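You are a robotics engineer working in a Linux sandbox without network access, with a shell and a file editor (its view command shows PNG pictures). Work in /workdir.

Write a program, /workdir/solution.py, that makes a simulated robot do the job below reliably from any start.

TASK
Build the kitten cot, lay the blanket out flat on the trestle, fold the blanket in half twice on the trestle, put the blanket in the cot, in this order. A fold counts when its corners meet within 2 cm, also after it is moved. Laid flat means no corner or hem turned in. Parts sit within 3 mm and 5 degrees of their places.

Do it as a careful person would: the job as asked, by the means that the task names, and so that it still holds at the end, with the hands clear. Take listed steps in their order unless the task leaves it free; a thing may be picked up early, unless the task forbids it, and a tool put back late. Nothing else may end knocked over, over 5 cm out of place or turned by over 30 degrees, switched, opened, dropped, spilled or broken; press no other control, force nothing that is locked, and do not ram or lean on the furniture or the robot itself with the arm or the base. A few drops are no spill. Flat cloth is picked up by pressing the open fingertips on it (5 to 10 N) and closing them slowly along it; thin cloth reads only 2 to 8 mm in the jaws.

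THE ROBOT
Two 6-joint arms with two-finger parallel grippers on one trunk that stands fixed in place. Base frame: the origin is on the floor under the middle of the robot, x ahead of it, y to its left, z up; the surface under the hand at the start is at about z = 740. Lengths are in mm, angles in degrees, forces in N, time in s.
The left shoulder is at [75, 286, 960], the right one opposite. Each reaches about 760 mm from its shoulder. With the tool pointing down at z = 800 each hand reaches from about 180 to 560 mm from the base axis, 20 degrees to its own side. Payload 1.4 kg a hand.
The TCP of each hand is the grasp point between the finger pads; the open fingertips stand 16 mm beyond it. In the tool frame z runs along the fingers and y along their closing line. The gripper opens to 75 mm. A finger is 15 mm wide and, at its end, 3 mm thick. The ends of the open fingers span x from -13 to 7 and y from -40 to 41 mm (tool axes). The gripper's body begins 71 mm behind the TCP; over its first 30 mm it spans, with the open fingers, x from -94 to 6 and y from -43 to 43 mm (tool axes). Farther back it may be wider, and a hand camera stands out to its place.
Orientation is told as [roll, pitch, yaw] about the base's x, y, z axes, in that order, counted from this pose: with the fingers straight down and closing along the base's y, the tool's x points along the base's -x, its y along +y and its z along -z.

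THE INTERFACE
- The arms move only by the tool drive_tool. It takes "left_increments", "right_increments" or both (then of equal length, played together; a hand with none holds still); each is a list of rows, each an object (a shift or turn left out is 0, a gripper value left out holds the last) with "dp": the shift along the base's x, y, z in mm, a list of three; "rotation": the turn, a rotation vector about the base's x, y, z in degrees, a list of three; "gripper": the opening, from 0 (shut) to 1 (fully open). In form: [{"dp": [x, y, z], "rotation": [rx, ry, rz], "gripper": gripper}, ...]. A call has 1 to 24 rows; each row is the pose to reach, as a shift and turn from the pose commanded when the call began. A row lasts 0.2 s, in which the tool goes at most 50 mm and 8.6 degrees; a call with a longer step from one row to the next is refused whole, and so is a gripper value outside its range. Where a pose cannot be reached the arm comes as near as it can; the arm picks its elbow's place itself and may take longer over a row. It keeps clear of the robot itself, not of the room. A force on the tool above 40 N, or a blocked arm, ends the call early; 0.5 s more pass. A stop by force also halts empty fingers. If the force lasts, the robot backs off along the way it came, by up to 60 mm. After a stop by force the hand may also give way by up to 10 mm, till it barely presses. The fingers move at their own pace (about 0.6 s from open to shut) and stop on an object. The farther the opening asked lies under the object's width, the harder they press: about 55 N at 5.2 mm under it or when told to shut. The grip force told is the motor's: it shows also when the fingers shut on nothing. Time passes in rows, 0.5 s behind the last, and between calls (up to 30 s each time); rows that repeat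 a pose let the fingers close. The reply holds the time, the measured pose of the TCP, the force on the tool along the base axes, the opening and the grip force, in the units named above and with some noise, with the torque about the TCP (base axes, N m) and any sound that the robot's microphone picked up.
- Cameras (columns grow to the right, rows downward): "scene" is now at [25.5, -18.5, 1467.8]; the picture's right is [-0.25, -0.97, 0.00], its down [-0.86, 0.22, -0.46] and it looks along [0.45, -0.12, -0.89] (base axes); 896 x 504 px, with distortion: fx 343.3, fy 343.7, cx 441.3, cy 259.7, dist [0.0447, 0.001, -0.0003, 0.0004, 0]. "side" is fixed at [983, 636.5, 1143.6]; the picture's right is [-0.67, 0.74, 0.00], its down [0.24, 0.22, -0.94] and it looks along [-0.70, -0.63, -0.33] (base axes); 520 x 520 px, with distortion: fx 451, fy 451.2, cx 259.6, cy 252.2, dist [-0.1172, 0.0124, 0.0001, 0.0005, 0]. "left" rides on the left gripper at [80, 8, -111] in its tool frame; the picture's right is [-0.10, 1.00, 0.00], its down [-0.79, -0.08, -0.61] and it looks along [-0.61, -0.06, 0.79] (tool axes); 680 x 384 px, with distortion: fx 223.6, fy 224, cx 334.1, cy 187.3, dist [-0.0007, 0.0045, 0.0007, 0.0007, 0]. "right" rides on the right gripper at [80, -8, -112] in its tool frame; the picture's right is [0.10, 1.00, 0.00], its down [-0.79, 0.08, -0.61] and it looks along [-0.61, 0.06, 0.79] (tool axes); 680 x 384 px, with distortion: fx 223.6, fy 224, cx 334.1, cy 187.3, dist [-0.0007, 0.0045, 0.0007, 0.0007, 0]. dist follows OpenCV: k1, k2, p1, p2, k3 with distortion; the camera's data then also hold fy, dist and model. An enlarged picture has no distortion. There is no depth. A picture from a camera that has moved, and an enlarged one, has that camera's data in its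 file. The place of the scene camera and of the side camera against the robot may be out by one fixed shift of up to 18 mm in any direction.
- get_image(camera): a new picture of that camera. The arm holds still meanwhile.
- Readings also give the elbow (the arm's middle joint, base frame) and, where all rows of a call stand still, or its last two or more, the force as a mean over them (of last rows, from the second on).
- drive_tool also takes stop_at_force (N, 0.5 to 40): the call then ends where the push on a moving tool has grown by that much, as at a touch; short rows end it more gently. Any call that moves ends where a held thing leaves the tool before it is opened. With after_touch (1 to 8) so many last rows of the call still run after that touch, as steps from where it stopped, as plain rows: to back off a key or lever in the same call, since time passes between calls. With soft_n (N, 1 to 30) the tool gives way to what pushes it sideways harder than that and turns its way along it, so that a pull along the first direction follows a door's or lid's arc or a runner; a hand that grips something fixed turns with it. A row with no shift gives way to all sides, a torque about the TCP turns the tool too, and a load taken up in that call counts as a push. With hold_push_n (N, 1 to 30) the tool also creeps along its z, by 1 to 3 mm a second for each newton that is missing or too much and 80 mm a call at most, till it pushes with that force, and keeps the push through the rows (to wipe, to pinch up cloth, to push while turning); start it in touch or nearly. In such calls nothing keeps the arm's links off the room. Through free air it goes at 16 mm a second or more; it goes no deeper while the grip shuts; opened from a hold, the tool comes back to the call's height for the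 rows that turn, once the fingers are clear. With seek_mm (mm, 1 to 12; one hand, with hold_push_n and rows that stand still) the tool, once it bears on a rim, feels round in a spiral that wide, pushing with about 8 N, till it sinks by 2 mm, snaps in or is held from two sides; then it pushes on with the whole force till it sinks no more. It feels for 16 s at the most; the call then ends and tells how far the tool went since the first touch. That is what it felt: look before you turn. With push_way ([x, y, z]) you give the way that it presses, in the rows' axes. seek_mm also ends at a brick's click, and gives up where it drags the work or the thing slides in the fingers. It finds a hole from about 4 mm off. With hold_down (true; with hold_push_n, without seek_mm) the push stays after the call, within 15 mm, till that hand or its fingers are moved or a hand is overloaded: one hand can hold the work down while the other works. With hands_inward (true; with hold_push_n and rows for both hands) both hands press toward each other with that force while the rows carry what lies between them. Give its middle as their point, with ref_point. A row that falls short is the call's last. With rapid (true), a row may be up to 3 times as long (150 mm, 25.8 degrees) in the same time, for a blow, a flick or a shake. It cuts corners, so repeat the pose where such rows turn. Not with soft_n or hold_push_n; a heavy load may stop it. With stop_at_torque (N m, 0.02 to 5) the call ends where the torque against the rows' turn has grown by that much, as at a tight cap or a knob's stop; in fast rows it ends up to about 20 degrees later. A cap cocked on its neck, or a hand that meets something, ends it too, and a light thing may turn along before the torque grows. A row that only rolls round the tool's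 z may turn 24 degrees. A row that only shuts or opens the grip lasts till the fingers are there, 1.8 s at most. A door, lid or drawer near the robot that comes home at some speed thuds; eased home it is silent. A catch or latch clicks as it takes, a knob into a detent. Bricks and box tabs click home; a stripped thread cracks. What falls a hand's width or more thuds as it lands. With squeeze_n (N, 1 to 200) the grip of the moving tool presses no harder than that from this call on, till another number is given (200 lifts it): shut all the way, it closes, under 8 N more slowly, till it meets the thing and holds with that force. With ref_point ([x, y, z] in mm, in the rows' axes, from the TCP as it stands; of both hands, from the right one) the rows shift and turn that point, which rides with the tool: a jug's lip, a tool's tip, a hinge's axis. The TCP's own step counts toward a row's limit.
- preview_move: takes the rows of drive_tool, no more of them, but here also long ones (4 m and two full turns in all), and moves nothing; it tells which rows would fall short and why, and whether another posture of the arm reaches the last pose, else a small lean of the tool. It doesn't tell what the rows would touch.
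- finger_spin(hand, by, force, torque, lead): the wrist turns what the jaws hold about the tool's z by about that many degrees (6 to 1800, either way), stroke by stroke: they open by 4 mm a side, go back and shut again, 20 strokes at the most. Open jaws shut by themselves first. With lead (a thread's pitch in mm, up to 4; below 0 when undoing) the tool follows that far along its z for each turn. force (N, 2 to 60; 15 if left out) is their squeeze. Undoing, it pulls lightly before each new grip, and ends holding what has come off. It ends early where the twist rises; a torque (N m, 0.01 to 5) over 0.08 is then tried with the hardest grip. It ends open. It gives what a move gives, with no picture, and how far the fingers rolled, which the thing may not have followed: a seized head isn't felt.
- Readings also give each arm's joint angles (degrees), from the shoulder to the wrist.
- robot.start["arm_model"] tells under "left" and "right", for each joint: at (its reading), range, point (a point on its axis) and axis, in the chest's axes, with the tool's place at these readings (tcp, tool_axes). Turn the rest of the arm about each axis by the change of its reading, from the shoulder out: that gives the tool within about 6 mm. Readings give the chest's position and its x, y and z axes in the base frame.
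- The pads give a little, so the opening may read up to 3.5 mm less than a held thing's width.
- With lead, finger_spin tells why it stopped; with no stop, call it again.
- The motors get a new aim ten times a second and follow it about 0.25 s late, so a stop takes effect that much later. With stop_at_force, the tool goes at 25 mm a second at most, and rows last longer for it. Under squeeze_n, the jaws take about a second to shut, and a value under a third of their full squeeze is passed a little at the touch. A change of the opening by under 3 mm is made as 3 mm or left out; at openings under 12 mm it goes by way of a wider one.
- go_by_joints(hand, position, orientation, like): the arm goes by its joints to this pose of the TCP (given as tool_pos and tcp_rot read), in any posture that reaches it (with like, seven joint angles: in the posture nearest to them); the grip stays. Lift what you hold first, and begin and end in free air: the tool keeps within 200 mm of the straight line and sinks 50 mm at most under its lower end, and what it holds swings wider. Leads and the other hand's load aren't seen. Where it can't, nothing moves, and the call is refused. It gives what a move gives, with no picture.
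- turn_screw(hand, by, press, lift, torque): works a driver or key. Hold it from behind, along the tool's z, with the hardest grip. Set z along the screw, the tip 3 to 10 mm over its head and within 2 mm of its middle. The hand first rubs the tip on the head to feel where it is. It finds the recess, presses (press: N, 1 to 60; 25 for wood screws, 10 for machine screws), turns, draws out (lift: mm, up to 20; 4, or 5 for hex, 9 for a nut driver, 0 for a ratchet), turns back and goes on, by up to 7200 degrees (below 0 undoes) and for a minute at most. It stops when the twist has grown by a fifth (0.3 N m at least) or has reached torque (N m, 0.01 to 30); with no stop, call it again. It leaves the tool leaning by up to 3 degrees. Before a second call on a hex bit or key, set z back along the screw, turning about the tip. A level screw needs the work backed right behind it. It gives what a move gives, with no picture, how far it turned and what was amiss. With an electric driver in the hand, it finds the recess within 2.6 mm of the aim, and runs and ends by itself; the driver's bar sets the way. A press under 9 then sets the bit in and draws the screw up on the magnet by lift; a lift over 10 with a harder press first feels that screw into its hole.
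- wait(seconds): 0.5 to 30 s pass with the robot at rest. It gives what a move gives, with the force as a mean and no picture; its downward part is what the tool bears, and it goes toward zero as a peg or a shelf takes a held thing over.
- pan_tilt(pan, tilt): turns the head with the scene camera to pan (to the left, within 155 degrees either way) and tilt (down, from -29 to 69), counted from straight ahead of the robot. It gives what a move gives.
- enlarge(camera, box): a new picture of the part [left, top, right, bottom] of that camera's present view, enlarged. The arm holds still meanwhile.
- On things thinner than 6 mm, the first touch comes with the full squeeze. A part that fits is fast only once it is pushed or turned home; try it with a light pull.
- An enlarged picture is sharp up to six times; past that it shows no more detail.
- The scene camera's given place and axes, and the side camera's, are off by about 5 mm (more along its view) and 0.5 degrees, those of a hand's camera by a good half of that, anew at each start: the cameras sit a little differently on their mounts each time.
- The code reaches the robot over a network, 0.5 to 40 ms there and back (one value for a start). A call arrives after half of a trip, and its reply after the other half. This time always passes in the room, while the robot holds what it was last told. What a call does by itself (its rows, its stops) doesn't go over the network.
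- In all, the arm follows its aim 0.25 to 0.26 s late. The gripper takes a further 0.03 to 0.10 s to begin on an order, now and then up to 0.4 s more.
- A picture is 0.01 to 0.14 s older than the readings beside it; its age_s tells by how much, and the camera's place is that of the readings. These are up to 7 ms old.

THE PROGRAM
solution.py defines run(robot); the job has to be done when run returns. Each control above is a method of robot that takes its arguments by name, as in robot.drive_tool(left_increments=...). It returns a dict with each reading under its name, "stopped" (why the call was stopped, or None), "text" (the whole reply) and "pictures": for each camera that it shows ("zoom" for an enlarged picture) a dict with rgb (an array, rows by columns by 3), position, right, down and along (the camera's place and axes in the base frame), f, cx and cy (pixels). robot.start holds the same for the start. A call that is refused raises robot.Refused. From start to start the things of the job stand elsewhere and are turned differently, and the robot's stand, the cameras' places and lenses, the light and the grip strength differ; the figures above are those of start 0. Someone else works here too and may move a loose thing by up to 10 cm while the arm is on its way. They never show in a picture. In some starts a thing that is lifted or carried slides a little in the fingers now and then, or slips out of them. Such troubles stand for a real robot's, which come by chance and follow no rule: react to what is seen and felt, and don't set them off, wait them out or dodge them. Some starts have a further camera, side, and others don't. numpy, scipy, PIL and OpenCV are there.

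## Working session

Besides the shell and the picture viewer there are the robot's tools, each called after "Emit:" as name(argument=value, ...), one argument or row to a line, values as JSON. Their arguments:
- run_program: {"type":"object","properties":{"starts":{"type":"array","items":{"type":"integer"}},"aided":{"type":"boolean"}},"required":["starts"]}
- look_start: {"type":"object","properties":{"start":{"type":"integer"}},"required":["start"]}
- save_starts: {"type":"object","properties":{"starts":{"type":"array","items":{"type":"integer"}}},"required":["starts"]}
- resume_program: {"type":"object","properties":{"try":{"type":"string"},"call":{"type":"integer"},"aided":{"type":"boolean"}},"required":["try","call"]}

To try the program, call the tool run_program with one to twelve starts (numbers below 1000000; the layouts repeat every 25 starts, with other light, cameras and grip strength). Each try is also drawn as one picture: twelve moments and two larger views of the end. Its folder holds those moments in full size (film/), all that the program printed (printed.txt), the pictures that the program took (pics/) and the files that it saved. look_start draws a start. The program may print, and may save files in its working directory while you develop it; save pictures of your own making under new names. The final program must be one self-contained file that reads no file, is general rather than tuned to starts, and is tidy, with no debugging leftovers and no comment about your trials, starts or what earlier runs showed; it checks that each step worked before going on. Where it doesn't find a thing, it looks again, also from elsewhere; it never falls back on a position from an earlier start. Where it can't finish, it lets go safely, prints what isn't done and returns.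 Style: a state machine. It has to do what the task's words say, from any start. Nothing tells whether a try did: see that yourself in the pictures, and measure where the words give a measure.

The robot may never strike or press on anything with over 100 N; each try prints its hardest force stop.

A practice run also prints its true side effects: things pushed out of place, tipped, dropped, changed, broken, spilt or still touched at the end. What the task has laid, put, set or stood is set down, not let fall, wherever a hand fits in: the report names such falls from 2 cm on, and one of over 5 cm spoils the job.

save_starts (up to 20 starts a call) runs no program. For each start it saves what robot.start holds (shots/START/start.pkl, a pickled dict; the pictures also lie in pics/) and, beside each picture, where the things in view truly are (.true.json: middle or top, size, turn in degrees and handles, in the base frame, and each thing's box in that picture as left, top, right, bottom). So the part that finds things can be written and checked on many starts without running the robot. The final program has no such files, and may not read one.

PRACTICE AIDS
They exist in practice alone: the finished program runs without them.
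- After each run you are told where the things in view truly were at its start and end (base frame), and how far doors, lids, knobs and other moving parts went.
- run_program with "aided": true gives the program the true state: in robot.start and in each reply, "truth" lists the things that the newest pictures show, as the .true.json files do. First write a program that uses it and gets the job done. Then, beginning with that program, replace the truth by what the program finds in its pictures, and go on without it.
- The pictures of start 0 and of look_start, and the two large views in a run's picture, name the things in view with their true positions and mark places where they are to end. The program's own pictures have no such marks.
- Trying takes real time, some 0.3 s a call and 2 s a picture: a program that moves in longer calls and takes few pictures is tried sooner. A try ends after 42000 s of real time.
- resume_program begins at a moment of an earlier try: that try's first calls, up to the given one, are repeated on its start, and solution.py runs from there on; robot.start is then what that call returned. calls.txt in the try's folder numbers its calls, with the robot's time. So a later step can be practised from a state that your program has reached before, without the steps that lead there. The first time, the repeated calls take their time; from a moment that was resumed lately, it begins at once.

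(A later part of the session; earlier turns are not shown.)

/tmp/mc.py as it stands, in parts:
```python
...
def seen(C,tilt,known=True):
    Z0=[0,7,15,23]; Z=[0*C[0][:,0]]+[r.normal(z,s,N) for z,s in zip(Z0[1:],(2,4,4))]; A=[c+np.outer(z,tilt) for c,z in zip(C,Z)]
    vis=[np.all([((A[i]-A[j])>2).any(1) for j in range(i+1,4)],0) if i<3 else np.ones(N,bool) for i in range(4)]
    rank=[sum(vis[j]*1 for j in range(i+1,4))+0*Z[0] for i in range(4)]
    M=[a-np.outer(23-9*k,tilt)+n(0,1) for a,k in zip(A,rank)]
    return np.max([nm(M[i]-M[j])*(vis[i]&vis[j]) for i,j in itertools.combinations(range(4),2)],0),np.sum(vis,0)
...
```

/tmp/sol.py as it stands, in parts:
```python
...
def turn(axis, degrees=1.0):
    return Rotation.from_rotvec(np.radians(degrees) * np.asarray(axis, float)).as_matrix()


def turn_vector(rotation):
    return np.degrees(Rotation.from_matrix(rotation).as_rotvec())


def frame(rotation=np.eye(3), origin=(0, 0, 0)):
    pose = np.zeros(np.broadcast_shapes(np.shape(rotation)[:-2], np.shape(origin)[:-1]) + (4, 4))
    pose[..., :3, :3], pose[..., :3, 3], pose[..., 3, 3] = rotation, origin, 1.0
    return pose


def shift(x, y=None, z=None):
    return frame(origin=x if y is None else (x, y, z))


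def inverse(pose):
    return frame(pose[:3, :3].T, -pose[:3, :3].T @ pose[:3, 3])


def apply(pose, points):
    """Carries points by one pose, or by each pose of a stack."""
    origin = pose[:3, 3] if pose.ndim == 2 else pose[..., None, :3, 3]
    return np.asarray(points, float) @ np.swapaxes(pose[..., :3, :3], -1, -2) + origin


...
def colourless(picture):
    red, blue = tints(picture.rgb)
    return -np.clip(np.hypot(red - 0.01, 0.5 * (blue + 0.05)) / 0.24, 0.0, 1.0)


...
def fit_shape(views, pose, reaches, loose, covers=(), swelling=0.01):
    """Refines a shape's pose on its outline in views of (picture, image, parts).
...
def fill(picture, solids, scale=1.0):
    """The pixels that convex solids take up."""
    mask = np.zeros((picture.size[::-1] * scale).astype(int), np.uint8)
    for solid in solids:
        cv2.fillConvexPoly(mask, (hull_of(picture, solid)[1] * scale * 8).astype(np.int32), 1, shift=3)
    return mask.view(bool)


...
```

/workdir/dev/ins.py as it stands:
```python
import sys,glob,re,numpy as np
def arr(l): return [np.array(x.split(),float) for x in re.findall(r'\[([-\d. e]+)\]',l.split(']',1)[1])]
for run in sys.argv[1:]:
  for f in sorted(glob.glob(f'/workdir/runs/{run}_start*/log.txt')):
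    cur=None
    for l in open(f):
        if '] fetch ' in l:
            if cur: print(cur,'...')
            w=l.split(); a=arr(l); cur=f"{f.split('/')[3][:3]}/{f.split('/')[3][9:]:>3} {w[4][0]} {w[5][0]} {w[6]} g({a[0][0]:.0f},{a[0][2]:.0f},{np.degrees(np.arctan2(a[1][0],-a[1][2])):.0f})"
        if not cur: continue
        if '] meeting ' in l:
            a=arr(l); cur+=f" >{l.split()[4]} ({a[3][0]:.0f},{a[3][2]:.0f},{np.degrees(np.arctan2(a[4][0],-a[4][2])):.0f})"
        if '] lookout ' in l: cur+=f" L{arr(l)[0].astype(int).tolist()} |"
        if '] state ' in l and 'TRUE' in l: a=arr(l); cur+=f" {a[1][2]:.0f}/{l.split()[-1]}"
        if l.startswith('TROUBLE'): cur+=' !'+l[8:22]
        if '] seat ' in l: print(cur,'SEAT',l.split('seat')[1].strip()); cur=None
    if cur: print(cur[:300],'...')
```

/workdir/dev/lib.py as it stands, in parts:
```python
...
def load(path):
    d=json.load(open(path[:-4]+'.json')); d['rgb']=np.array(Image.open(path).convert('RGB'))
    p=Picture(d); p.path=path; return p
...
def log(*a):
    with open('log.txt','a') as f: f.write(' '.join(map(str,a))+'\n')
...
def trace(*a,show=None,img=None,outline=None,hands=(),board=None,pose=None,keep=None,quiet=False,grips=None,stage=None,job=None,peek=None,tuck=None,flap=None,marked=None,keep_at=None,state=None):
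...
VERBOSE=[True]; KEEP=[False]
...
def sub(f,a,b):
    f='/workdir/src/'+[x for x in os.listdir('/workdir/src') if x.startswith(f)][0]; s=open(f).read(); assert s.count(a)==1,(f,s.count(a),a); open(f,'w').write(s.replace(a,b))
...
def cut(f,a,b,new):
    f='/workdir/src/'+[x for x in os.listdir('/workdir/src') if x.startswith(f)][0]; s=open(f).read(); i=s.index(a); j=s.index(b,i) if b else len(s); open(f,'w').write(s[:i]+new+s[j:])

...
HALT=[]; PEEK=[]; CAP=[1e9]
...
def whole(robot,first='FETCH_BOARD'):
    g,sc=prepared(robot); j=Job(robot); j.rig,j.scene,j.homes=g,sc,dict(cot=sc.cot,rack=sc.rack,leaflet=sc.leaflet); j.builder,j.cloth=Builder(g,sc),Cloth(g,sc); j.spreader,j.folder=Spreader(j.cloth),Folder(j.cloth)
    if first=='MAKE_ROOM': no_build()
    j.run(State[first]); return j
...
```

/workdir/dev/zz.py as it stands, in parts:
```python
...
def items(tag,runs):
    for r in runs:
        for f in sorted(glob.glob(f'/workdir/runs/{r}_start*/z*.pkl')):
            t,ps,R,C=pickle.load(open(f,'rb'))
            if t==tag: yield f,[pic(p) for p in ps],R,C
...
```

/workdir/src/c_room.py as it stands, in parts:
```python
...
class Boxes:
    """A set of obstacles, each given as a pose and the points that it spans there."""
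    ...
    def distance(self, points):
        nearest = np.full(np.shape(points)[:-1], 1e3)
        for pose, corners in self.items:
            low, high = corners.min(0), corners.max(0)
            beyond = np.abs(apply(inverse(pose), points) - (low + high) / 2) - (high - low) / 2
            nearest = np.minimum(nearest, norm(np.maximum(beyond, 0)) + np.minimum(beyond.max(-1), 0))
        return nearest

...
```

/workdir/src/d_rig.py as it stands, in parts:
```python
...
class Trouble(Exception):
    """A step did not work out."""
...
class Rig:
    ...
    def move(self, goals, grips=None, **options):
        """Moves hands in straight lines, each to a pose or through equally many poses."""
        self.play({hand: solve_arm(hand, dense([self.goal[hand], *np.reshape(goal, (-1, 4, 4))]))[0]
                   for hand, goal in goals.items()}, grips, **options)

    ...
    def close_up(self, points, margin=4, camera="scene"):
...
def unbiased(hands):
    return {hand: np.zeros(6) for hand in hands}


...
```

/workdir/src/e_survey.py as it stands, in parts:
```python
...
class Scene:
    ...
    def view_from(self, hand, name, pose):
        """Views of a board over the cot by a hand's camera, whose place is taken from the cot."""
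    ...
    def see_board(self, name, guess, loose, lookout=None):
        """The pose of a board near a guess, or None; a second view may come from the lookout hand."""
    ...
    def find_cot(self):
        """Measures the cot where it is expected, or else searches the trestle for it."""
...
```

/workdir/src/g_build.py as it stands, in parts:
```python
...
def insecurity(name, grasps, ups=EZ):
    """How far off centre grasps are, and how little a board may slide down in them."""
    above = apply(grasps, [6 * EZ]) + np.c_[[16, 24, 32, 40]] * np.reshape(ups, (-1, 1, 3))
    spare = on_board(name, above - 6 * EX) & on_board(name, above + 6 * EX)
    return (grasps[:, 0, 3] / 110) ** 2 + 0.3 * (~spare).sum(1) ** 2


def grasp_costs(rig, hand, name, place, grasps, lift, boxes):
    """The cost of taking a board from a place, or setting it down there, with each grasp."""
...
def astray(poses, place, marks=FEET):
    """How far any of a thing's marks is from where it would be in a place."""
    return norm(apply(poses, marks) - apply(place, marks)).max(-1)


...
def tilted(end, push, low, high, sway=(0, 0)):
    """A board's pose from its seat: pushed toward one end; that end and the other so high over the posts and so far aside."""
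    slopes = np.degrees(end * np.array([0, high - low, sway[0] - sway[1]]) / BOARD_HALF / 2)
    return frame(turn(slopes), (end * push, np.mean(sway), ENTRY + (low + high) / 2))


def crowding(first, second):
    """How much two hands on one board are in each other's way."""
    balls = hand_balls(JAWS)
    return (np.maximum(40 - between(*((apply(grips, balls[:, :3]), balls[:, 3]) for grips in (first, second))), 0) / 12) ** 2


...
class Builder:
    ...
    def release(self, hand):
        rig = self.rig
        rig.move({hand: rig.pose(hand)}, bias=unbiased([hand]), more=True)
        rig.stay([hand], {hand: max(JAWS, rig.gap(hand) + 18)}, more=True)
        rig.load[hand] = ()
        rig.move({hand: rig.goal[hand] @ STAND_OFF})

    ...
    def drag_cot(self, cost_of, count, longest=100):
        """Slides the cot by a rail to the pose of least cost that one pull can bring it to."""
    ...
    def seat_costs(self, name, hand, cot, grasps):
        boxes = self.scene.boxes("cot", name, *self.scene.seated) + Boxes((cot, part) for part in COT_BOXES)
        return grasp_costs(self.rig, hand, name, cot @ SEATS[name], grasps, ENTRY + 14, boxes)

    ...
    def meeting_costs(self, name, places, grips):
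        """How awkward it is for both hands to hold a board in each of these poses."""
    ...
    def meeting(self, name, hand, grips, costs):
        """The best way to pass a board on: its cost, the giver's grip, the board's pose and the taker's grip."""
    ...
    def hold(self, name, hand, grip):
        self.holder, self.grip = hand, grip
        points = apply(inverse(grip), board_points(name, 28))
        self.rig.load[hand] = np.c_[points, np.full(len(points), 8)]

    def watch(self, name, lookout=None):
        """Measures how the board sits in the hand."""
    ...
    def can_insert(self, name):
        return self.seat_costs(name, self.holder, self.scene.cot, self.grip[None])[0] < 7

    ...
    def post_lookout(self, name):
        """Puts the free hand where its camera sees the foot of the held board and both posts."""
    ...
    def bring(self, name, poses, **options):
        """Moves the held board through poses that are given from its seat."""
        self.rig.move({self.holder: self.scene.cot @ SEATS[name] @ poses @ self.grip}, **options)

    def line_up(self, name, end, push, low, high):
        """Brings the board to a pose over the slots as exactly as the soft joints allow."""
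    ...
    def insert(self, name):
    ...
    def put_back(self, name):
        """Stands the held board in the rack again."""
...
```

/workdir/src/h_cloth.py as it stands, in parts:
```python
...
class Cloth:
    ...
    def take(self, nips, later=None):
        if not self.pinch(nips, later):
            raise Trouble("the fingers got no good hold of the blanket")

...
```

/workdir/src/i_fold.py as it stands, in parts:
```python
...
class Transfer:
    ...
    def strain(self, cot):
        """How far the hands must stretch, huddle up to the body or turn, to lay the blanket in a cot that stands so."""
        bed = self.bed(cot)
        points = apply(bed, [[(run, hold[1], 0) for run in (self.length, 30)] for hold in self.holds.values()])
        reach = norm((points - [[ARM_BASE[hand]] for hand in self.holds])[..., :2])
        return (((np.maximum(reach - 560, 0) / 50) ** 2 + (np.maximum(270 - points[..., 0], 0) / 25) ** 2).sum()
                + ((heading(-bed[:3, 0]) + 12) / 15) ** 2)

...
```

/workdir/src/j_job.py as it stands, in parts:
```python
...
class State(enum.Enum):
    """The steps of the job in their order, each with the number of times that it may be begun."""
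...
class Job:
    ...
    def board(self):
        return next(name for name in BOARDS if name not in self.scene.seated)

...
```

```bash
cd /workdir && cat > /tmp/e.py <<'EOF'
import sys; sys.path.insert(0,'/workdir/dev')
from lib import sub,cut
cut('e','    def see_board(','    def balance_colours','''    def see_board(self, name, guess, loose, lookout=None, pivot=(0, 0, 40)):
        """The pose of a board near a guess, or None; it may have tipped about a pivot, and the lookout hand may add a view."""
        picture = self.close_up([name], apply(guess, np.concatenate(BOARDS[name])))
        picture.hidden |= fill(picture, [apply(pose, solid) for pose, solid in ((self.rack, RACK), (self.leaflet, LEAFLET[0]))
                                         if pose is not None])
        views = [(picture, colourless(picture), BOARDS[name])] + (self.view_from(lookout, name, guess) if lookout else [])
        if lookout and len(views) == 1:
            return None
        sides = [apply(self.cot, part) for part in COT_BOXES[1:]]
        for picture, _, _ in views:
            picture.hidden |= fill(picture, [side for side in sides if apply(inverse(guess), side)[:, 2].max() > 0
                                             and guess[2, 3] < TABLE_Z + POST_TOP + 25])
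        pose, support = fit_shape(views, guess, (24, 6), loose, swelling=1.0)
        for angle in (0, -1.35 * loose[0][1], 1.35 * loose[0][1]):
            if support < 0.87:
                tipped = guess @ frame(turn(EY, angle), pivot) @ inverse(shift(pivot))
                pose, support = max((pose, support), fit_shape(views, tipped, (14, 6), loose, swelling=1.0), key=lambda fit: fit[1])
        trace("board", name, support, (inverse(guess) @ pose)[:3, 3], turn_vector((inverse(guess) @ pose)[:3, :3]), board=name, pose=inverse(self.cot) @ pose, show=(picture, BOARDS[name], pose))
        return pose if support > (0.74 if lookout else 0.55) else None

''')
sub('g','''    def take(self, hand, pose, thickness=9.5):''','''    def take(self, hand, pose, thickness):''')
sub('g','''abs(rig.gap(hand) - thickness) < 5.5''','''abs(rig.gap(hand) - thickness) < 3''')
sub('g','''RIBS, RIB_GRASPS = 28.0, RACK''','''RIB_GRASPS = RACK''')
sub('g','''JAWS, STAND_OFF = 34.0, shift(-70 * EZ)
''','''JAWS, STAND_OFF = 34.0, shift(-70 * EZ)
# What the jaws read when they are shut on a board, on a rail of the cot and on a pair of the rack's ribs.
ON_BOARD, ON_RAIL, ON_RIBS = 8.5, 12.0, 26.0
''')
sub('g','''self.take(hand, poses[0]):''','''self.take(hand, poses[0], ON_RAIL):''')
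sub('g','''RIBS + 20)''','''ON_RIBS + 22)''')
sub('g','''np.argmin(strains)], RIBS):''','''np.argmin(strains)], ON_RIBS):''')
sub('g','''not self.take(hand, place @ grip):''','''not self.take(hand, place @ grip, ON_BOARD):''')
sub('g','''not self.take(taker, place @ grip):''','''not self.take(taker, place @ grip, ON_BOARD):''')
sub('g','''def grasp_costs(rig, hand, name, place, grasps, lift, boxes):''','''def grasp_costs(rig, hand, name, place, grasps, lift, boxes, margin=2.0):''')
sub('g','''strain(rig, hand, poses[:, fits], boxes).max(0)''','''strain(rig, hand, poses[:, fits], boxes, margin=margin).max(0)''')
cut('g','    def seat_costs(','    def meeting_costs(','''    def seat_costs(self, name, hand, cot, grasps, margin=2.0):
        boxes = self.scene.boxes("cot", name, *self.scene.seated) + Boxes((cot, part) for part in COT_BOXES)
        return grasp_costs(self.rig, hand, name, cot @ SEATS[name], grasps, ENTRY + 14, boxes, margin)

    def lift_for(self, name):
        height = self.scene.boards[name][2, 3] - TABLE_Z
        return 50 if height < 18 else POST_TOP + 20 - height

    def fetch_costs(self, name):
        scene = self.scene
        return {hand: grasp_costs(self.rig, hand, name, scene.boards[name], self.grasps[name], self.lift_for(name), scene.boxes(name))
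                for hand in HANDS}

    def bring_within_reach(self, name):
        """Slides the cot until a hand reaches the board's seat with a grasp that is to be had, at first or second hand."""
        def reach(cot):
            seats = {hand: self.seat_costs(name, hand, cot, grasps) for hand in HANDS}
            cramped = max(64 - scene.body.distance(apply(cot @ SEATS[name], FOOT_MARKS + 90 * EZ)).min(), 0) / 8
            awkward = np.clip(min((seats[hand] + takes[hand]).min() for hand in HANDS) / 3 - 1.7, 0, 1.3)
            return cramped + awkward + min(np.sort(costs)[3] for costs in seats.values())

        scene, grasps, fetches = self.scene, self.grasps[name], self.fetch_costs(name)
        takes = {OTHER[hand]: np.min([fetches[OTHER[hand]]] + [costs[i] + 2 * crowding(grasps[i], grasps) for i in np.argsort(costs)[:80]], 0)
                 for hand, costs in fetches.items()}
        for allowed in (1.8, 2.6, 3.2, 4.0, 5.5):
            trace("reach", reach(scene.cot))
            if reach(scene.cot) < allowed:
                return
            self.drag_cot(lambda cot: reach(cot) + astray(cot, scene.cot) / 200,
                          300 if np.isfinite(reach(scene.cot)) else 1500)
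        raise Trouble("the posts stay out of reach")

''')
sub('g','''        costs[fits] = ((np.maximum(40 - room, 0) / 12) ** 2 + (np''','''        costs[fits] = (np.where(room > 6, np.maximum(40 - room, 0) / 12, np.inf) ** 2 + (np''')
cut('g','    def watch(','        cost, hand, grip = min(options','''    def watch(self, name, lookout=None):
        """Measures how the board sits in the hand; tells whether that could be seen."""
        rig, hand = self.rig, self.holder
        if rig.gap(hand) < 4:
            raise Trouble("the %s slipped out" % name)
        guess = rig.pose(hand) @ inverse(self.grip)
        pose = self.scene.see_board(name, guess, ((0.5, 6, 0.5), (10, 1.5, 10)), lookout, self.grip[:3, 3])
        if pose is None or ((pose - guess) @ self.grip)[2, 3] > 14 or abs((inverse(pose) @ rig.pose(hand))[1, 3]) > 11:
            return False
        self.hold(name, hand, inverse(pose) @ rig.pose(hand))
        return True

    def fetch(self, name):
        rig, scene, grasps, options = self.rig, self.scene, self.grasps[name], []
        place, lift = scene.boards[name], self.lift_for(name)
        for hand, costs in self.fetch_costs(name).items():
            if np.isfinite(costs).any():
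                direct = costs + 2 * self.seat_costs(name, hand, scene.cot, grasps) - insecurity(name, grasps)
                cost, grip, _, _ = self.meeting(name, hand, grasps, costs)
                options += [(direct.min(), hand, grasps[np.argmin(direct)]), (cost + 1, hand, grip)]
''')
cut('g','    def can_insert(','''        trace("meeting"''','''    def can_insert(self, name, margin):
        return self.seat_costs(name, self.holder, self.scene.cot, self.grip[None], margin)[0] < 7

    def pass_on(self, name, allowed):
        rig, scene, giver, taker = self.rig, self.scene, self.holder, OTHER[self.holder]
        cost, _, place, grip = self.meeting(name, giver, self.grip[None], np.zeros(1))
        if cost > allowed:
            raise Trouble("the hands can't meet")
''')
cut('g','    def slide_in(','    def insert(','''    def enter_first_end(self, name, end, misses, aim):
        """Feels for the slot with one end of the board; with each miss it sways wider and bears harder."""
        back = 6 + 2 * misses
        self.line_up(name, end, -back, 8, 40)
        self.bring(name, [tilted(end, (back + 3 * misses) * share - back, 4 - 28 * min(share * (1 + misses / 2), 1), 36 - 26 * share,
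                                 np.full(2, aim + (4.5 + 3.5 * misses * share) * sway)) for share, sway in WIGGLE], rows=16 + 8 * misses)

    def enter_second_end(self, name, end, misses):
        """Holds one end of the board into its slot and feels for the other slot."""
        self.line_up(name, end, 1, -24, 8)
        self.bring(name, [tilted(end, 5 + 6 * misses, 6 * share - 26, 5 - 27 * share, (0, (6 + 9 * misses) * sway)) for share, sway in WIGGLE]
                   + [tilted(end, 0, -22, -22)], rows=18 + 12 * misses)

    def lower(self, name):
        """Levels a board that has both ends in their slots, and lets it down."""
        heights = self.feet(name)[:, 2]
        if np.ptp(heights) > 8:
            self.line_up(name, 1, 0, *np.full(2, min(heights.mean() - ENTRY, -16)))
        for height in (self.feet(name)[:, 2].min() - 12, 4, -2, -4):
            if self.feet(name)[:, 2].max() > 4:
                self.bring(name, shift(max(height, -4) * EZ), pace=0.15, bias=self.rig.sag([self.holder], 0.5))

    def slide_in(self, name):
        """Sets first one end of the board into its slot, then the other, and lowers it; tells whether it is down."""
        lookout, end, tries, aim = OTHER[self.holder], 1 if self.grip[0, 3] > 20 else -1, [0, 0], 0.0
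        for attempt in range(14):
            if attempt > 1:
                self.scene.find_cot()
            if not self.watch(name, lookout):
                self.post_lookout(name)
                if not (self.watch(name, lookout) or self.watch(name)):
                    break
            feet = self.feet(name)
            inside = feet[:, 2] < ENTRY - 10
            trace("state", feet.ravel(), board=name)
            if (np.abs(feet[inside, :2]) > (12, 8)).any():
                self.bring(name, tilted(1, 0, 20, 20), pace=0.3)
            elif feet[:, 2].max() < 8:
                return True
            elif inside.all():
                self.lower(name)
            elif tries[inside.sum()] == 3 - inside.sum():
                self.bring(name, tilted(1, 0, 20, 20), pace=0.3)
                end, tries = -end, [0, 0]
            elif inside.any():
                self.enter_second_end(name, 1 if inside[1] else -1, tries[1])
                tries[1] += 1
            else:
                aim = np.clip(aim - 0.7 * feet[(end + 1) // 2, 1], -4, 4) * (tries[0] > 0)
                self.enter_first_end(name, end, tries[0], aim)
                tries[0] += 1
        self.bring(name, tilted(1, 0, 20, 20), pace=0.3)
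        return False

''')
sub('g','''JAWS, STAND_OFF =''','''WIGGLE = np.c_[np.linspace(0, 1, 12), np.sin(np.arange(1, 13) * np.pi / 2)]
JAWS, STAND_OFF =''')
sub('g','''(12, 3.5)).all():''','''(9, 3.5)).all():''')
cut('g','    def back_off(','    def put_back(','''    def lift_clear(self):
        """Eases off and lifts the held board higher than the posts."""
        rig, hand = self.rig, self.holder
        rig.move({hand: rig.pose(hand)}, {hand: 0}, bias=unbiased([hand]))
        for _ in range(3):
            lack = TABLE_Z + POST_TOP + 35 - apply(rig.pose(hand), rig.load[hand][:, :3])[:, 2].min()
            if lack > 0:
                rig.move({hand: shift((lack + 8) * EZ) @ rig.goal[hand]}, pace=0.3)

    def back_off(self):
        """Frees the hands that hold no board, and lifts a held board clear."""
        if self.holder and self.rig.gap(self.holder) < 4:
            self.holder = None
        for hand in sorted(HANDS, key=lambda hand: hand == self.holder):
            with contextlib.suppress(Trouble):
                if hand == self.holder:
                    self.lift_clear()
                elif self.rig.gap(hand) < JAWS + 5:
                    self.release(hand)

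''')
cut('j','''        if self.builder.can_insert(self.board()):''','''        return State.PASS_BOARD

    def insert_board''','''        setbacks = min(self.setbacks[State.PASS_BOARD], 2)
        if self.builder.can_insert(self.board(), 1 - 5 * setbacks):
            return State.INSERT_BOARD
        self.builder.pass_on(self.board(), 13 + 6 * setbacks)
''')
EOF
python3 /tmp/e.py && grep -h "took" runs/126_start*/log.txt runs/12[0-5]_start*/log.txt | awk '{for(i=1;i<=NF;i++) if($i=="took") print int($(i+2)+0.5)}' | sort -n | uniq -c; grep -h " board " runs/126_start*/log.txt | head -3; grep -h "meeting" runs/1[12]*_start*/log.txt | awk '{for(i=1;i<=NF;i++) if($i=="meeting") print int($(i+1)+0.5)}' | sort -n | uniq -c | tr '\n' ';'
cat > solution.py <<'EOF'
import sys; sys.path.insert(0,'/workdir/dev')
from lib import *
@guard
def run(robot):
    VERBOSE[0]=False; CAP[0]=900; HALT.append('MAKE_ROOM')
    whole(robot); log('END')
EOF
B=1 timeout 500 python3 dev/off_job.py 126 MAKE_ROOM 202 207 2>&1 | tail -40
```

```text
      1 0
     48 8
     72 9
    257 12
      1 13
      5 25
     14 26
[55 t=99.5 r=116] board headboard 0.94 [-0.6  0.2  0.3] [0.3 0.2 0.1] ERR [1.6 6.5 2.6] -0.36 d001_board.jpg
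[59 t=104.7 r=122] board headboard 0.99 [-0.3 -1.   1.3] [-0.2 -0.1  0.3] ERR [2.5 5.4 4.2] -0.28 d002_board.jpg
[61 t=109.8 r=131] board headboard 0.99 [-0.2 -1.8 -1.3] [-0.2  0.3 -0.1] ERR [4.1 6.7 1.4] -0.85 d003_board.jpg
      8 2;     15 3;     11 4;      7 5;      4 6;      3 10;      1 11;      1 14;      1 16;      1 17;      2 25;Traceback (most recent call last):
  File "/workdir/dev/off_job.py", line 15, in <module>
    call=re.search(r'STATE '+name+r'.*',T); call=re.findall(r'checkpoint (\d+)',T[:call.start()])[-1]
                                                                                   ^^^^^^^^^^
AttributeError: 'NoneType' object has no attribute 'start'
```

Emit:
run_program(
  starts=[202,204,209,207,116,118,213,103,106,108,215,223],
  aided=true,
)

```text
start 202: the program ran to its end; ended at 177 s after 122 calls; force stops 0; side effects: none; picture: runs/127_start202/film.png
truly, at the start (base frame, mm): headboard middle [417.0, 280.0, 820.0], turned 17.0 degrees; footboard middle [431.0, 232.0, 781.0], turned 17.0 degrees; blanket middle [506.0, -104.0, 765.0], its own corners [[486.0, -22.0, 744.0], [596.0, -6.0, 753.0], [450.0, -110.0, 793.0], [344.0, -177.0, 743.0]], 21% lying open; trestle top [630.0, -100.0, 740.0], turned -90.0 degrees; cot top [485.0, -520.0, 768.0], turned -90.0 degrees; board rack middle [424.0, 256.0, 753.0], turned 17.0 degrees; kitten cot middle [485.0, -520.0, 782.0], turned -90.0 degrees
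truly, at the end (base frame, mm): headboard middle [644.0, -523.0, 843.0], turned -77.0 degrees; footboard middle [310.0, -602.0, 803.0], turned -77.0 degrees; blanket middle [506.0, -104.0, 765.0], its own corners [[486.0, -22.0, 744.0], [596.0, -6.0, 753.0], [450.0, -110.0, 793.0], [344.0, -177.0, 743.0]], 21% lying open; trestle top [630.0, -100.0, 740.0], turned -90.0 degrees; cot top [477.0, -563.0, 768.0], turned -77.0 degrees; kitten cot middle [477.0, -563.0, 782.0], turned -77.0 degrees

start 204: the program ran to its end; ended at 288 s after 185 calls; force stops 0; side effects: none; picture: runs/127_start204/film.png
truly, at the start (base frame, mm): headboard middle [493.0, 247.0, 820.0], turned -26.0 degrees; footboard middle [471.0, 202.0, 781.0], turned -26.0 degrees; blanket middle [419.0, -7.0, 761.0], its own corners [[394.0, 79.0, 743.0], [541.0, 69.0, 753.0], [489.0, -196.0, 743.0], [244.0, -32.0, 743.0]], 30% lying open; trestle top [580.0, -50.0, 740.0], turned -90.0 degrees; cot top [435.0, -470.0, 768.0], turned -90.0 degrees; kitten cot middle [435.0, -470.0, 782.0], turned -90.0 degrees; board rack middle [482.0, 224.0, 753.0], turned -26.0 degrees
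truly, at the end (base frame, mm): headboard middle [605.0, -507.0, 843.0], turned -80.0 degrees; footboard middle [266.0, -566.0, 803.0], turned -80.0 degrees; blanket middle [419.0, -7.0, 761.0], its own corners [[394.0, 79.0, 743.0], [541.0, 69.0, 753.0], [489.0, -196.0, 743.0], [244.0, -32.0, 743.0]], 30% lying open; trestle top [580.0, -50.0, 740.0], turned -90.0 degrees; cot top [435.0, -536.0, 768.0], turned -80.0 degrees; kitten cot middle [435.0, -536.0, 782.0], turned -80.0 degrees

start 209: the program ran to its end; ended at 286 s after 249 calls; force stops 1, the hardest at 42 N; side effects: none; picture: runs/127_start209/film.png
truly, at the start (base frame, mm): headboard middle [361.0, 245.0, 820.0], turned 12.0 degrees; footboard middle [371.0, 196.0, 781.0], turned 12.0 degrees; blanket middle [426.0, -222.0, 765.0], its own corners [[401.0, -138.0, 743.0], [542.0, -141.0, 745.0], [389.0, -215.0, 781.0], [243.0, -272.0, 744.0]], 22% lying open; trestle top [580.0, -150.0, 740.0], turned -90.0 degrees; cot top [435.0, -570.0, 768.0], turned -90.0 degrees; board rack middle [366.0, 221.0, 753.0], turned 12.0 degrees; kitten cot middle [435.0, -570.0, 782.0], turned -90.0 degrees
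truly, at the end (base frame, mm): headboard middle [574.0, -550.0, 843.0], turned -90.0 degrees; footboard middle [230.0, -550.0, 803.0], turned -90.0 degrees; blanket middle [426.0, -222.0, 765.0], its own corners [[401.0, -138.0, 743.0], [542.0, -141.0, 745.0], [389.0, -215.0, 781.0], [243.0, -272.0, 744.0]], 22% lying open; trestle top [580.0, -150.0, 740.0], turned -90.0 degrees; cot top [401.0, -549.0, 768.0], turned -90.0 degrees; kitten cot middle [401.0, -549.0, 782.0], turned -90.0 degrees

start 207: the program ran to its end; ended at 221 s after 143 calls; force stops 0; side effects: none; picture: runs/127_start207/film.png
truly, at the start (base frame, mm): headboard middle [397.0, 224.0, 820.0], turned -14.0 degrees; footboard middle [384.0, 175.0, 781.0], turned -14.0 degrees; blanket middle [460.0, -151.0, 763.0], its own corners [[419.0, -65.0, 760.0], [515.0, -27.0, 756.0], [447.0, -177.0, 804.0], [308.0, -254.0, 743.0]], 24% lying open; trestle top [580.0, -150.0, 740.0], turned -90.0 degrees; cot top [435.0, -570.0, 768.0], turned -90.0 degrees; board rack middle [391.0, 199.0, 753.0], turned -14.0 degrees; kitten cot middle [435.0, -570.0, 782.0], turned -90.0 degrees
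truly, at the end (base frame, mm): headboard middle [597.0, -546.0, 843.0], turned -87.0 degrees; footboard middle [253.0, -565.0, 803.0], turned -87.0 degrees; blanket middle [460.0, -151.0, 763.0], its own corners [[419.0, -65.0, 760.0], [515.0, -27.0, 756.0], [447.0, -177.0, 804.0], [308.0, -254.0, 743.0]], 24% lying open; trestle top [580.0, -150.0, 740.0], turned -90.0 degrees; cot top [425.0, -555.0, 768.0], turned -87.0 degrees; kitten cot middle [425.0, -555.0, 782.0], turned -87.0 degrees

start 116: the program ran to its end; ended at 207 s after 154 calls; force stops 0; side effects: none; picture: runs/127_start116/film.png
truly, at the start (base frame, mm): headboard middle [420.0, 360.0, 820.0], turned -15.0 degrees; footboard middle [408.0, 312.0, 781.0], turned -15.0 degrees; blanket middle [416.0, 75.0, 765.0], its own corners [[394.0, 155.0, 743.0], [506.0, 173.0, 753.0], [376.0, 68.0, 774.0], [251.0, 5.0, 743.0]], 22% lying open; trestle top [580.0, 50.0, 740.0], turned -90.0 degrees; cot top [435.0, -370.0, 768.0], turned -90.0 degrees; board rack middle [414.0, 336.0, 753.0], turned -15.0 degrees; kitten cot middle [435.0, -370.0, 782.0], turned -90.0 degrees
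truly, at the end (base frame, mm): headboard middle [601.0, -394.0, 843.0], turned -75.0 degrees; footboard middle [269.0, -483.0, 803.0], turned -75.0 degrees; blanket middle [416.0, 75.0, 765.0], its own corners [[394.0, 155.0, 743.0], [506.0, 173.0, 753.0], [376.0, 68.0, 774.0], [251.0, 5.0, 743.0]], 22% lying open; trestle top [580.0, 50.0, 740.0], turned -90.0 degrees; cot top [435.0, -439.0, 768.0], turned -75.0 degrees; kitten cot middle [435.0, -439.0, 782.0], turned -75.0 degrees

start 118: the program ran to its end; ended at 96 s after 70 calls; force stops 0; side effects: none; picture: runs/127_start118/film.png
truly, at the start (base frame, mm): headboard middle [534.0, 410.0, 820.0], turned -5.0 degrees; footboard middle [529.0, 360.0, 781.0], turned -5.0 degrees; blanket middle [435.0, -99.0, 764.0], its own corners [[366.0, -48.0, 747.0], [493.0, 24.0, 754.0], [411.0, -156.0, 803.0], [278.0, -197.0, 743.0]], 23% lying open; trestle top [580.0, -50.0, 740.0], turned -90.0 degrees; cot top [435.0, -470.0, 768.0], turned -90.0 degrees; board rack middle [532.0, 385.0, 753.0], turned -5.0 degrees; kitten cot middle [435.0, -470.0, 782.0], turned -90.0 degrees
truly, at the end (base frame, mm): headboard middle [534.0, 410.0, 820.0], turned -5.0 degrees; footboard middle [529.0, 360.0, 781.0], turned -5.0 degrees; blanket middle [435.0, -99.0, 764.0], its own corners [[366.0, -48.0, 747.0], [493.0, 24.0, 754.0], [411.0, -156.0, 803.0], [278.0, -197.0, 743.0]], 23% lying open; trestle top [580.0, -50.0, 740.0], turned -90.0 degrees; cot top [417.0, -490.0, 768.0], turned -81.0 degrees

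start 213: the program ran to its end; ended at 237 s after 188 calls; force stops 0; side effects: none; picture: runs/127_start213/film.png
truly, at the start (base frame, mm): headboard middle [379.0, 435.0, 820.0], turned 20.0 degrees; footboard middle [396.0, 388.0, 781.0], turned 20.0 degrees; blanket middle [426.0, 14.0, 764.0], its own corners [[366.0, 67.0, 743.0], [500.0, 126.0, 754.0], [414.0, -8.0, 799.0], [269.0, -83.0, 743.0]], 23% lying open; cot top [435.0, -370.0, 768.0], turned -90.0 degrees; board rack middle [387.0, 411.0, 753.0], turned 20.0 degrees; kitten cot middle [435.0, -370.0, 782.0], turned -90.0 degrees
truly, at the end (base frame, mm): headboard middle [663.0, -315.0, 843.0], turned -63.0 degrees; footboard middle [357.0, -472.0, 803.0], turned -63.0 degrees; blanket middle [426.0, 14.0, 764.0], its own corners [[366.0, 67.0, 743.0], [500.0, 126.0, 754.0], [414.0, -8.0, 799.0], [269.0, -83.0, 743.0]], 23% lying open; cot top [510.0, -394.0, 768.0], turned -63.0 degrees; kitten cot middle [510.0, -394.0, 782.0], turned -63.0 degrees

start 103: the program ran to its end; ended at 214 s after 145 calls; force stops 0; side effects: none; picture: runs/127_start103/film.png
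truly, at the start (base frame, mm): headboard middle [54.0, 610.0, 820.0], turned 55.0 degrees; footboard middle [95.0, 582.0, 781.0], turned 55.0 degrees; blanket middle [456.0, 299.0, 764.0], its own corners [[376.0, 302.0, 744.0], [440.0, 431.0, 755.0], [455.0, 276.0, 803.0], [408.0, 129.0, 743.0]], 23% lying open; trestle top [481.0, 410.0, 740.0], turned -45.0 degrees; cot top [675.0, 11.0, 768.0], turned -45.0 degrees; board rack middle [75.0, 596.0, 753.0], turned 55.0 degrees
truly, at the end (base frame, mm): headboard middle [764.0, 156.0, 843.0], turned -43.0 degrees; footboard middle [530.0, -96.0, 803.0], turned -43.0 degrees; blanket middle [456.0, 299.0, 764.0], its own corners [[376.0, 302.0, 744.0], [440.0, 431.0, 755.0], [455.0, 276.0, 803.0], [408.0, 129.0, 743.0]], 23% lying open; trestle top [481.0, 410.0, 740.0], turned -45.0 degrees; cot top [647.0, 30.0, 768.0], turned -43.0 degrees; kitten cot middle [647.0, 30.0, 782.0], turned -43.0 degrees; board rack middle [76.0, 595.0, 753.0], turned 56.0 degrees

start 106: the program ran to its end; ended at 248 s after 176 calls; force stops 0; side effects: none; picture: runs/127_start106/film.png
truly, at the start (base frame, mm): headboard middle [177.0, 576.0, 820.0], turned 63.0 degrees; footboard middle [221.0, 554.0, 781.0], turned 63.0 degrees; blanket middle [398.0, 297.0, 765.0], its own corners [[327.0, 335.0, 743.0], [440.0, 432.0, 743.0], [369.0, 291.0, 801.0], [271.0, 157.0, 743.0]], 22% lying open; trestle top [516.0, 375.0, 740.0], turned -45.0 degrees; cot top [711.0, -25.0, 768.0], turned -45.0 degrees; board rack middle [199.0, 565.0, 753.0], turned 63.0 degrees
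truly, at the end (base frame, mm): headboard middle [797.0, 95.0, 843.0], turned -39.0 degrees; footboard middle [583.0, -175.0, 803.0], turned -39.0 degrees; blanket middle [398.0, 297.0, 765.0], its own corners [[327.0, 335.0, 743.0], [440.0, 432.0, 743.0], [369.0, 291.0, 801.0], [271.0, 157.0, 743.0]], 22% lying open; trestle top [516.0, 375.0, 740.0], turned -45.0 degrees; cot top [690.0, -40.0, 768.0], turned -39.0 degrees; kitten cot middle [690.0, -40.0, 782.0], turned -39.0 degrees; board rack middle [201.0, 564.0, 753.0], turned 62.0 degrees

start 108: the program ran to its end; ended at 140 s after 116 calls; force stops 0; side effects: none; picture: runs/127_start108/film.png
truly, at the start (base frame, mm): headboard middle [212.0, 636.0, 820.0], turned 16.0 degrees; footboard middle [226.0, 588.0, 781.0], turned 16.0 degrees; blanket middle [431.0, 316.0, 764.0], its own corners [[363.0, 369.0, 744.0], [430.0, 450.0, 755.0], [425.0, 296.0, 790.0], [357.0, 157.0, 743.0]], 23% lying open; trestle top [516.0, 375.0, 740.0], turned -45.0 degrees; cot top [711.0, -25.0, 768.0], turned -45.0 degrees; board rack middle [219.0, 612.0, 753.0], turned 16.0 degrees
truly, at the end (base frame, mm): headboard middle [764.0, 108.0, 843.0], turned -45.0 degrees; footboard middle [520.0, -133.0, 803.0], turned -45.0 degrees; blanket middle [431.0, 316.0, 764.0], its own corners [[363.0, 369.0, 744.0], [430.0, 450.0, 755.0], [425.0, 296.0, 790.0], [357.0, 157.0, 743.0]], 23% lying open; trestle top [516.0, 375.0, 740.0], turned -45.0 degrees; cot top [642.0, -12.0, 768.0], turned -45.0 degrees; kitten cot middle [642.0, -12.0, 782.0], turned -45.0 degrees

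start 215: the program ran to its end; ended at 257 s after 166 calls; force stops 0; side effects: none; picture: runs/127_start215/film.png
truly, at the start (base frame, mm): headboard middle [535.0, 315.0, 820.0], turned -15.0 degrees; footboard middle [522.0, 266.0, 781.0], turned -15.0 degrees; blanket middle [447.0, -144.0, 764.0], its own corners [[411.0, -68.0, 752.0], [541.0, -49.0, 754.0], [413.0, -164.0, 788.0], [279.0, -216.0, 743.0]], 22% lying open; trestle top [630.0, -100.0, 740.0], turned -90.0 degrees; cot top [485.0, -520.0, 768.0], turned -90.0 degrees; board rack middle [529.0, 290.0, 753.0], turned -15.0 degrees
truly, at the end (base frame, mm): headboard middle [644.0, -524.0, 843.0], turned -77.0 degrees; footboard middle [309.0, -600.0, 803.0], turned -77.0 degrees; blanket middle [447.0, -144.0, 764.0], its own corners [[411.0, -68.0, 752.0], [541.0, -49.0, 754.0], [413.0, -164.0, 788.0], [279.0, -216.0, 743.0]], 22% lying open; trestle top [630.0, -100.0, 740.0], turned -90.0 degrees; cot top [477.0, -561.0, 768.0], turned -77.0 degrees; kitten cot middle [477.0, -561.0, 782.0], turned -77.0 degrees

start 223: the program ran to its end; ended at 297 s after 215 calls; force stops 0; side effects: none; picture: runs/127_start223/film.png
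truly, at the start (base frame, mm): headboard middle [428.0, 280.0, 820.0], turned 13.0 degrees; footboard middle [440.0, 231.0, 781.0], turned 13.0 degrees; blanket middle [448.0, -188.0, 764.0], its own corners [[390.0, -128.0, 745.0], [510.0, -71.0, 749.0], [404.0, -243.0, 792.0], [285.0, -266.0, 746.0]], 23% lying open; cot top [385.0, -570.0, 768.0], turned -90.0 degrees; kitten cot middle [385.0, -570.0, 782.0], turned -90.0 degrees; board rack middle [434.0, 256.0, 753.0], turned 13.0 degrees; cot leaflet middle [660.0, -123.0, 873.0], turned -97.0 degrees
truly, at the end (base frame, mm): headboard middle [576.0, -583.0, 843.0], turned -96.0 degrees; footboard middle [234.0, -546.0, 803.0], turned -96.0 degrees; blanket middle [448.0, -188.0, 764.0], its own corners [[390.0, -128.0, 745.0], [510.0, -71.0, 749.0], [404.0, -243.0, 792.0], [285.0, -266.0, 746.0]], 23% lying open; cot top [404.0, -564.0, 768.0], turned -96.0 degrees; kitten cot middle [404.0, -564.0, 782.0], turned -96.0 degrees
```

```bash
cd /workdir && python3 dev/ins.py 127 | cut -c1-260; grep -h "Could not" runs/127_start*/printed.txt | sort | uniq -c; grep -v "checkpoint" runs/127_start118/log.txt | cut -c1-200 | tail -42 | head -24
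```

```text
127/103 h l 11.39 g(-75,103,11) >9.84 (60,103,-73) >2.34 (-75,76,61) L[-73, -319, 194] | 92/1 56/8 30/1 0/0 SEAT 0.85 0.41 TRUE [-1.8 -0.   0.5] 0.00 0
127/103 f l 6.32 g(105,31,-11) >3.43 (-75,31,24) L[-201, 283, 214] | 96/1 53/8 35/1 0/0 SEAT 2.18 0.13 TRUE [0.4 0.1 0. ] 0.00 0
127/106 h l 12.14 g(-75,103,11) >9.98 (75,94,-45) >1.83 (-75,85,73) L[-124, -302, 194] | 94/0 58/8 32/0 0/1 SEAT 0.57 0.35 TRUE [1.2 0.3 0.5] 0.00 0
127/106 f l 5.95 g(120,22,0) >3.93 (-75,31,24) L[-291, 250, 199] | 97/0 58/8 37/1 0/0 66/1 54/8 36/1 0/0 SEAT 3.73 0.63 TRUE [ 1.8 -0.3  0. ] 0.00 0
127/108 h l 1.58 g(-90,67,61) L[26, -383, 176] | 92/2 76/10 50/8 34/1 2/0 SEAT 0.62 0.30 TRUE [-1.6 -0.9  0.5] 0.00 0
127/108 f l 1.48 g(-45,40,37) L[-71, -272, 119] | 98/1 55/8 35/0 0/0 SEAT 3.59 0.24 TRUE [-0.7  0.2  0. ] 0.00 0
127/116 h l 8.15 g(60,103,11) >5.75 (-105,49,45) L[-369, -228, 222] | 88/3 48/8 30/1 2/0 SEAT 0.71 0.16 TRUE [-1.3  0.4  0.5] 0.00 0
127/116 f l 7.27 g(105,22,0) >4.74 (-90,31,24) L[-252, 342, 231] | 95/2 49/7 32/1 0/1 61/4 51/8 32/1 0/0 SEAT 4.59 1.92 TRUE [-0.5  0.3  0. ] 0.00 0
127/202 h l 5.93 g(60,103,11) >3.04 (-90,58,73) L[-545, -308, 194] | 78/5 54/7 30/1 0/0 SEAT 0.55 0.30 TRUE [-1.2  0.7  0.5] 0.00 0
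127/202 f r 7.95 g(-30,49,45) !the hands can' L[-337, 297, 232] | 93/6 47/6 33/1 3/1 SEAT 5.19 0.85 TRUE [0.4 0.5 0. ] 0.00 0
127/204 h l 6.81 g(30,94,11) >4.57 (-90,49,73) >11.07 (75,85,-37) >2.72 (-60,85,61) L[-408, -284, 231] | 92/1 76/9 52/8 32/1 0/0 SEAT 0.54 0.25 TRUE [1.9 0.3 0.5] -1.00 0
127/204 f l 6.16 g(-120,22,24) >3.61 (75,31,0) L[-308, 225, 151] | 90/1 56/9 43/6 31/1 0/0 SEAT 4.24 0.88 TRUE [0.2 0.4 0. ] 0.00 0
127/207 h l 5.84 g(60,103,11) >3.14 (-90,58,61) !a pose was out >2.86 (-90,58,61) L[-371, -252, 132] | 76/5 48/7 30/1 0/0 SEAT 0.79 0.25 TRUE [-0.   0.3  0.5] 0.00 0
127/207 f l 7.25 g(105,22,0) >5.01 (-90,31,24) L[-377, 249, 244] | 76/7 51/8 34/0 1/1 SEAT 3.42 0.56 TRUE [ 1.  -0.3 -0. ] 0.00 0
127/209 h l 5.42 g(60,103,0) >2.81 (-75,67,61) L[-411, -228, 215] | 100/1 78/10 54/8 32/1 0/0 SEAT 0.41 0.24 TRUE [0.1 0.9 0.5] 0.00 0
127/209 f l 6.29 g(120,22,0) >4.10 (-90,31,24) L[-335, 244, 208] | 93/1 50/8 33/1 9/2 !stopped in row L[-368, 298, 249] | 94/1 53/8 43/7 26/1 59/5 60/11 76/1 57/10 76/1 49/8 37/1 1/1 SEAT 4.64 0.42 TRUE [1. 1. 0.] 0.00 0
127/213 h l 7.42 g(60,103,0) >3.86 (-60,94,73) L[-440, -321, 208] | 78/7 74/8 58/7 34/1 0/0 SEAT 0.53 0.30 TRUE [-1.2 -1.   0.5] 0.00 0
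127/213 f l 7.09 g(105,31,0) >5.72 (-60,40,37) L[-239, 383, 231] | 90/1 49/8 43/7 43/7 64/3 54/7 45/6 38/1 0/0 SEAT 6.63 1.59 TRUE [0.  0.3 0. ] 0.00 0
127/215 h l 8.34 g(-60,103,0) >4.52 (-90,58,73) L[-475, -228, 136] | 88/1 54/7 24/1 0/0 SEAT 0.52 0.32 TRUE [1.7 0.  0.5] 0.00 0
127/215 f l 5.18 g(-120,22,45) >2.63 (45,31,0) L[-349, 261, 207] | 95/1 50/8 32/1 0/0 SEAT 1.86 0.96 TRUE [ 0.2 -0.5  0. ] 0.00 0
127/223 h l 6.30 g(60,103,11) >4.10 (-90,58,61) L[-368, -278, 219] | 92/2 52/8 36/1 L[-434, -281, 248] | !the headboard  L[-417, -369, 211] | L[-395, -296, 189] | 90/1 50/7 L[-458, -336, 246] | 32/1 L[-373, -265, 184] | 2/0 SEAT 0.99 0.26 TRUE [0.  0.  0.5] 0.
127/223 f l 6.51 g(-120,22,11) >3.80 (75,31,0) L[-391, 279, 272] | 84/6 51/8 37/1 2/1 SEAT 4.22 0.39 TRUE [-0.1  1.   0. ] 0.00 0
[45 t=72.6 r=101] rack [531.7 383.6 742.2] -4.95 0.62 0.80 
[45 t=72.6 r=102] reach 1.79 
Could not take the boards from the rack: the headboard is out of reach.
TROUBLE the headboard is out of reach [('fetch_board', 99), ('fetch', 335)]
[45 t=72.6 r=102] STATE FETCH_BOARD 
[47 t=75.8 r=105] cot [ 413.6 -490.2  740.1] -81.21 0.96 
[49 t=75.8 r=107] rack [531.7 383.7 742.2] -4.95 0.63 0.81 
[49 t=75.8 r=108] reach 1.79 
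Could not take the boards from the rack: the headboard is out of reach.
TROUBLE the headboard is out of reach [('fetch_board', 99), ('fetch', 335)]
[49 t=75.8 r=109] STATE FETCH_BOARD 
[51 t=79.1 r=112] cot [ 413.6 -490.2  740.1] -81.22 0.96 
[53 t=79.1 r=114] rack [531.7 383.7 742.2] -4.95 0.62 0.81 
[53 t=79.1 r=115] reach 1.79 
Could not take the boards from the rack: the headboard is out of reach.
TROUBLE the headboard is out of reach [('fetch_board', 99), ('fetch', 335)]
[53 t=79.1 r=116] STATE FETCH_BOARD 
[55 t=82.3 r=119] cot [ 413.5 -490.2  740.1] -81.21 0.95 
[57 t=82.3 r=121] rack [531.7 383.6 742.2] -4.96 0.63 0.81 
[57 t=82.3 r=122] reach 1.79 
Could not take the boards from the rack: the headboard is out of reach.
TROUBLE the headboard is out of reach [('fetch_board', 99), ('fetch', 335)]
[57 t=82.3 r=123] STATE FETCH_BOARD 
[59 t=85.6 r=125] cot [ 413.5 -490.2  740.1] -81.21 0.95 
```

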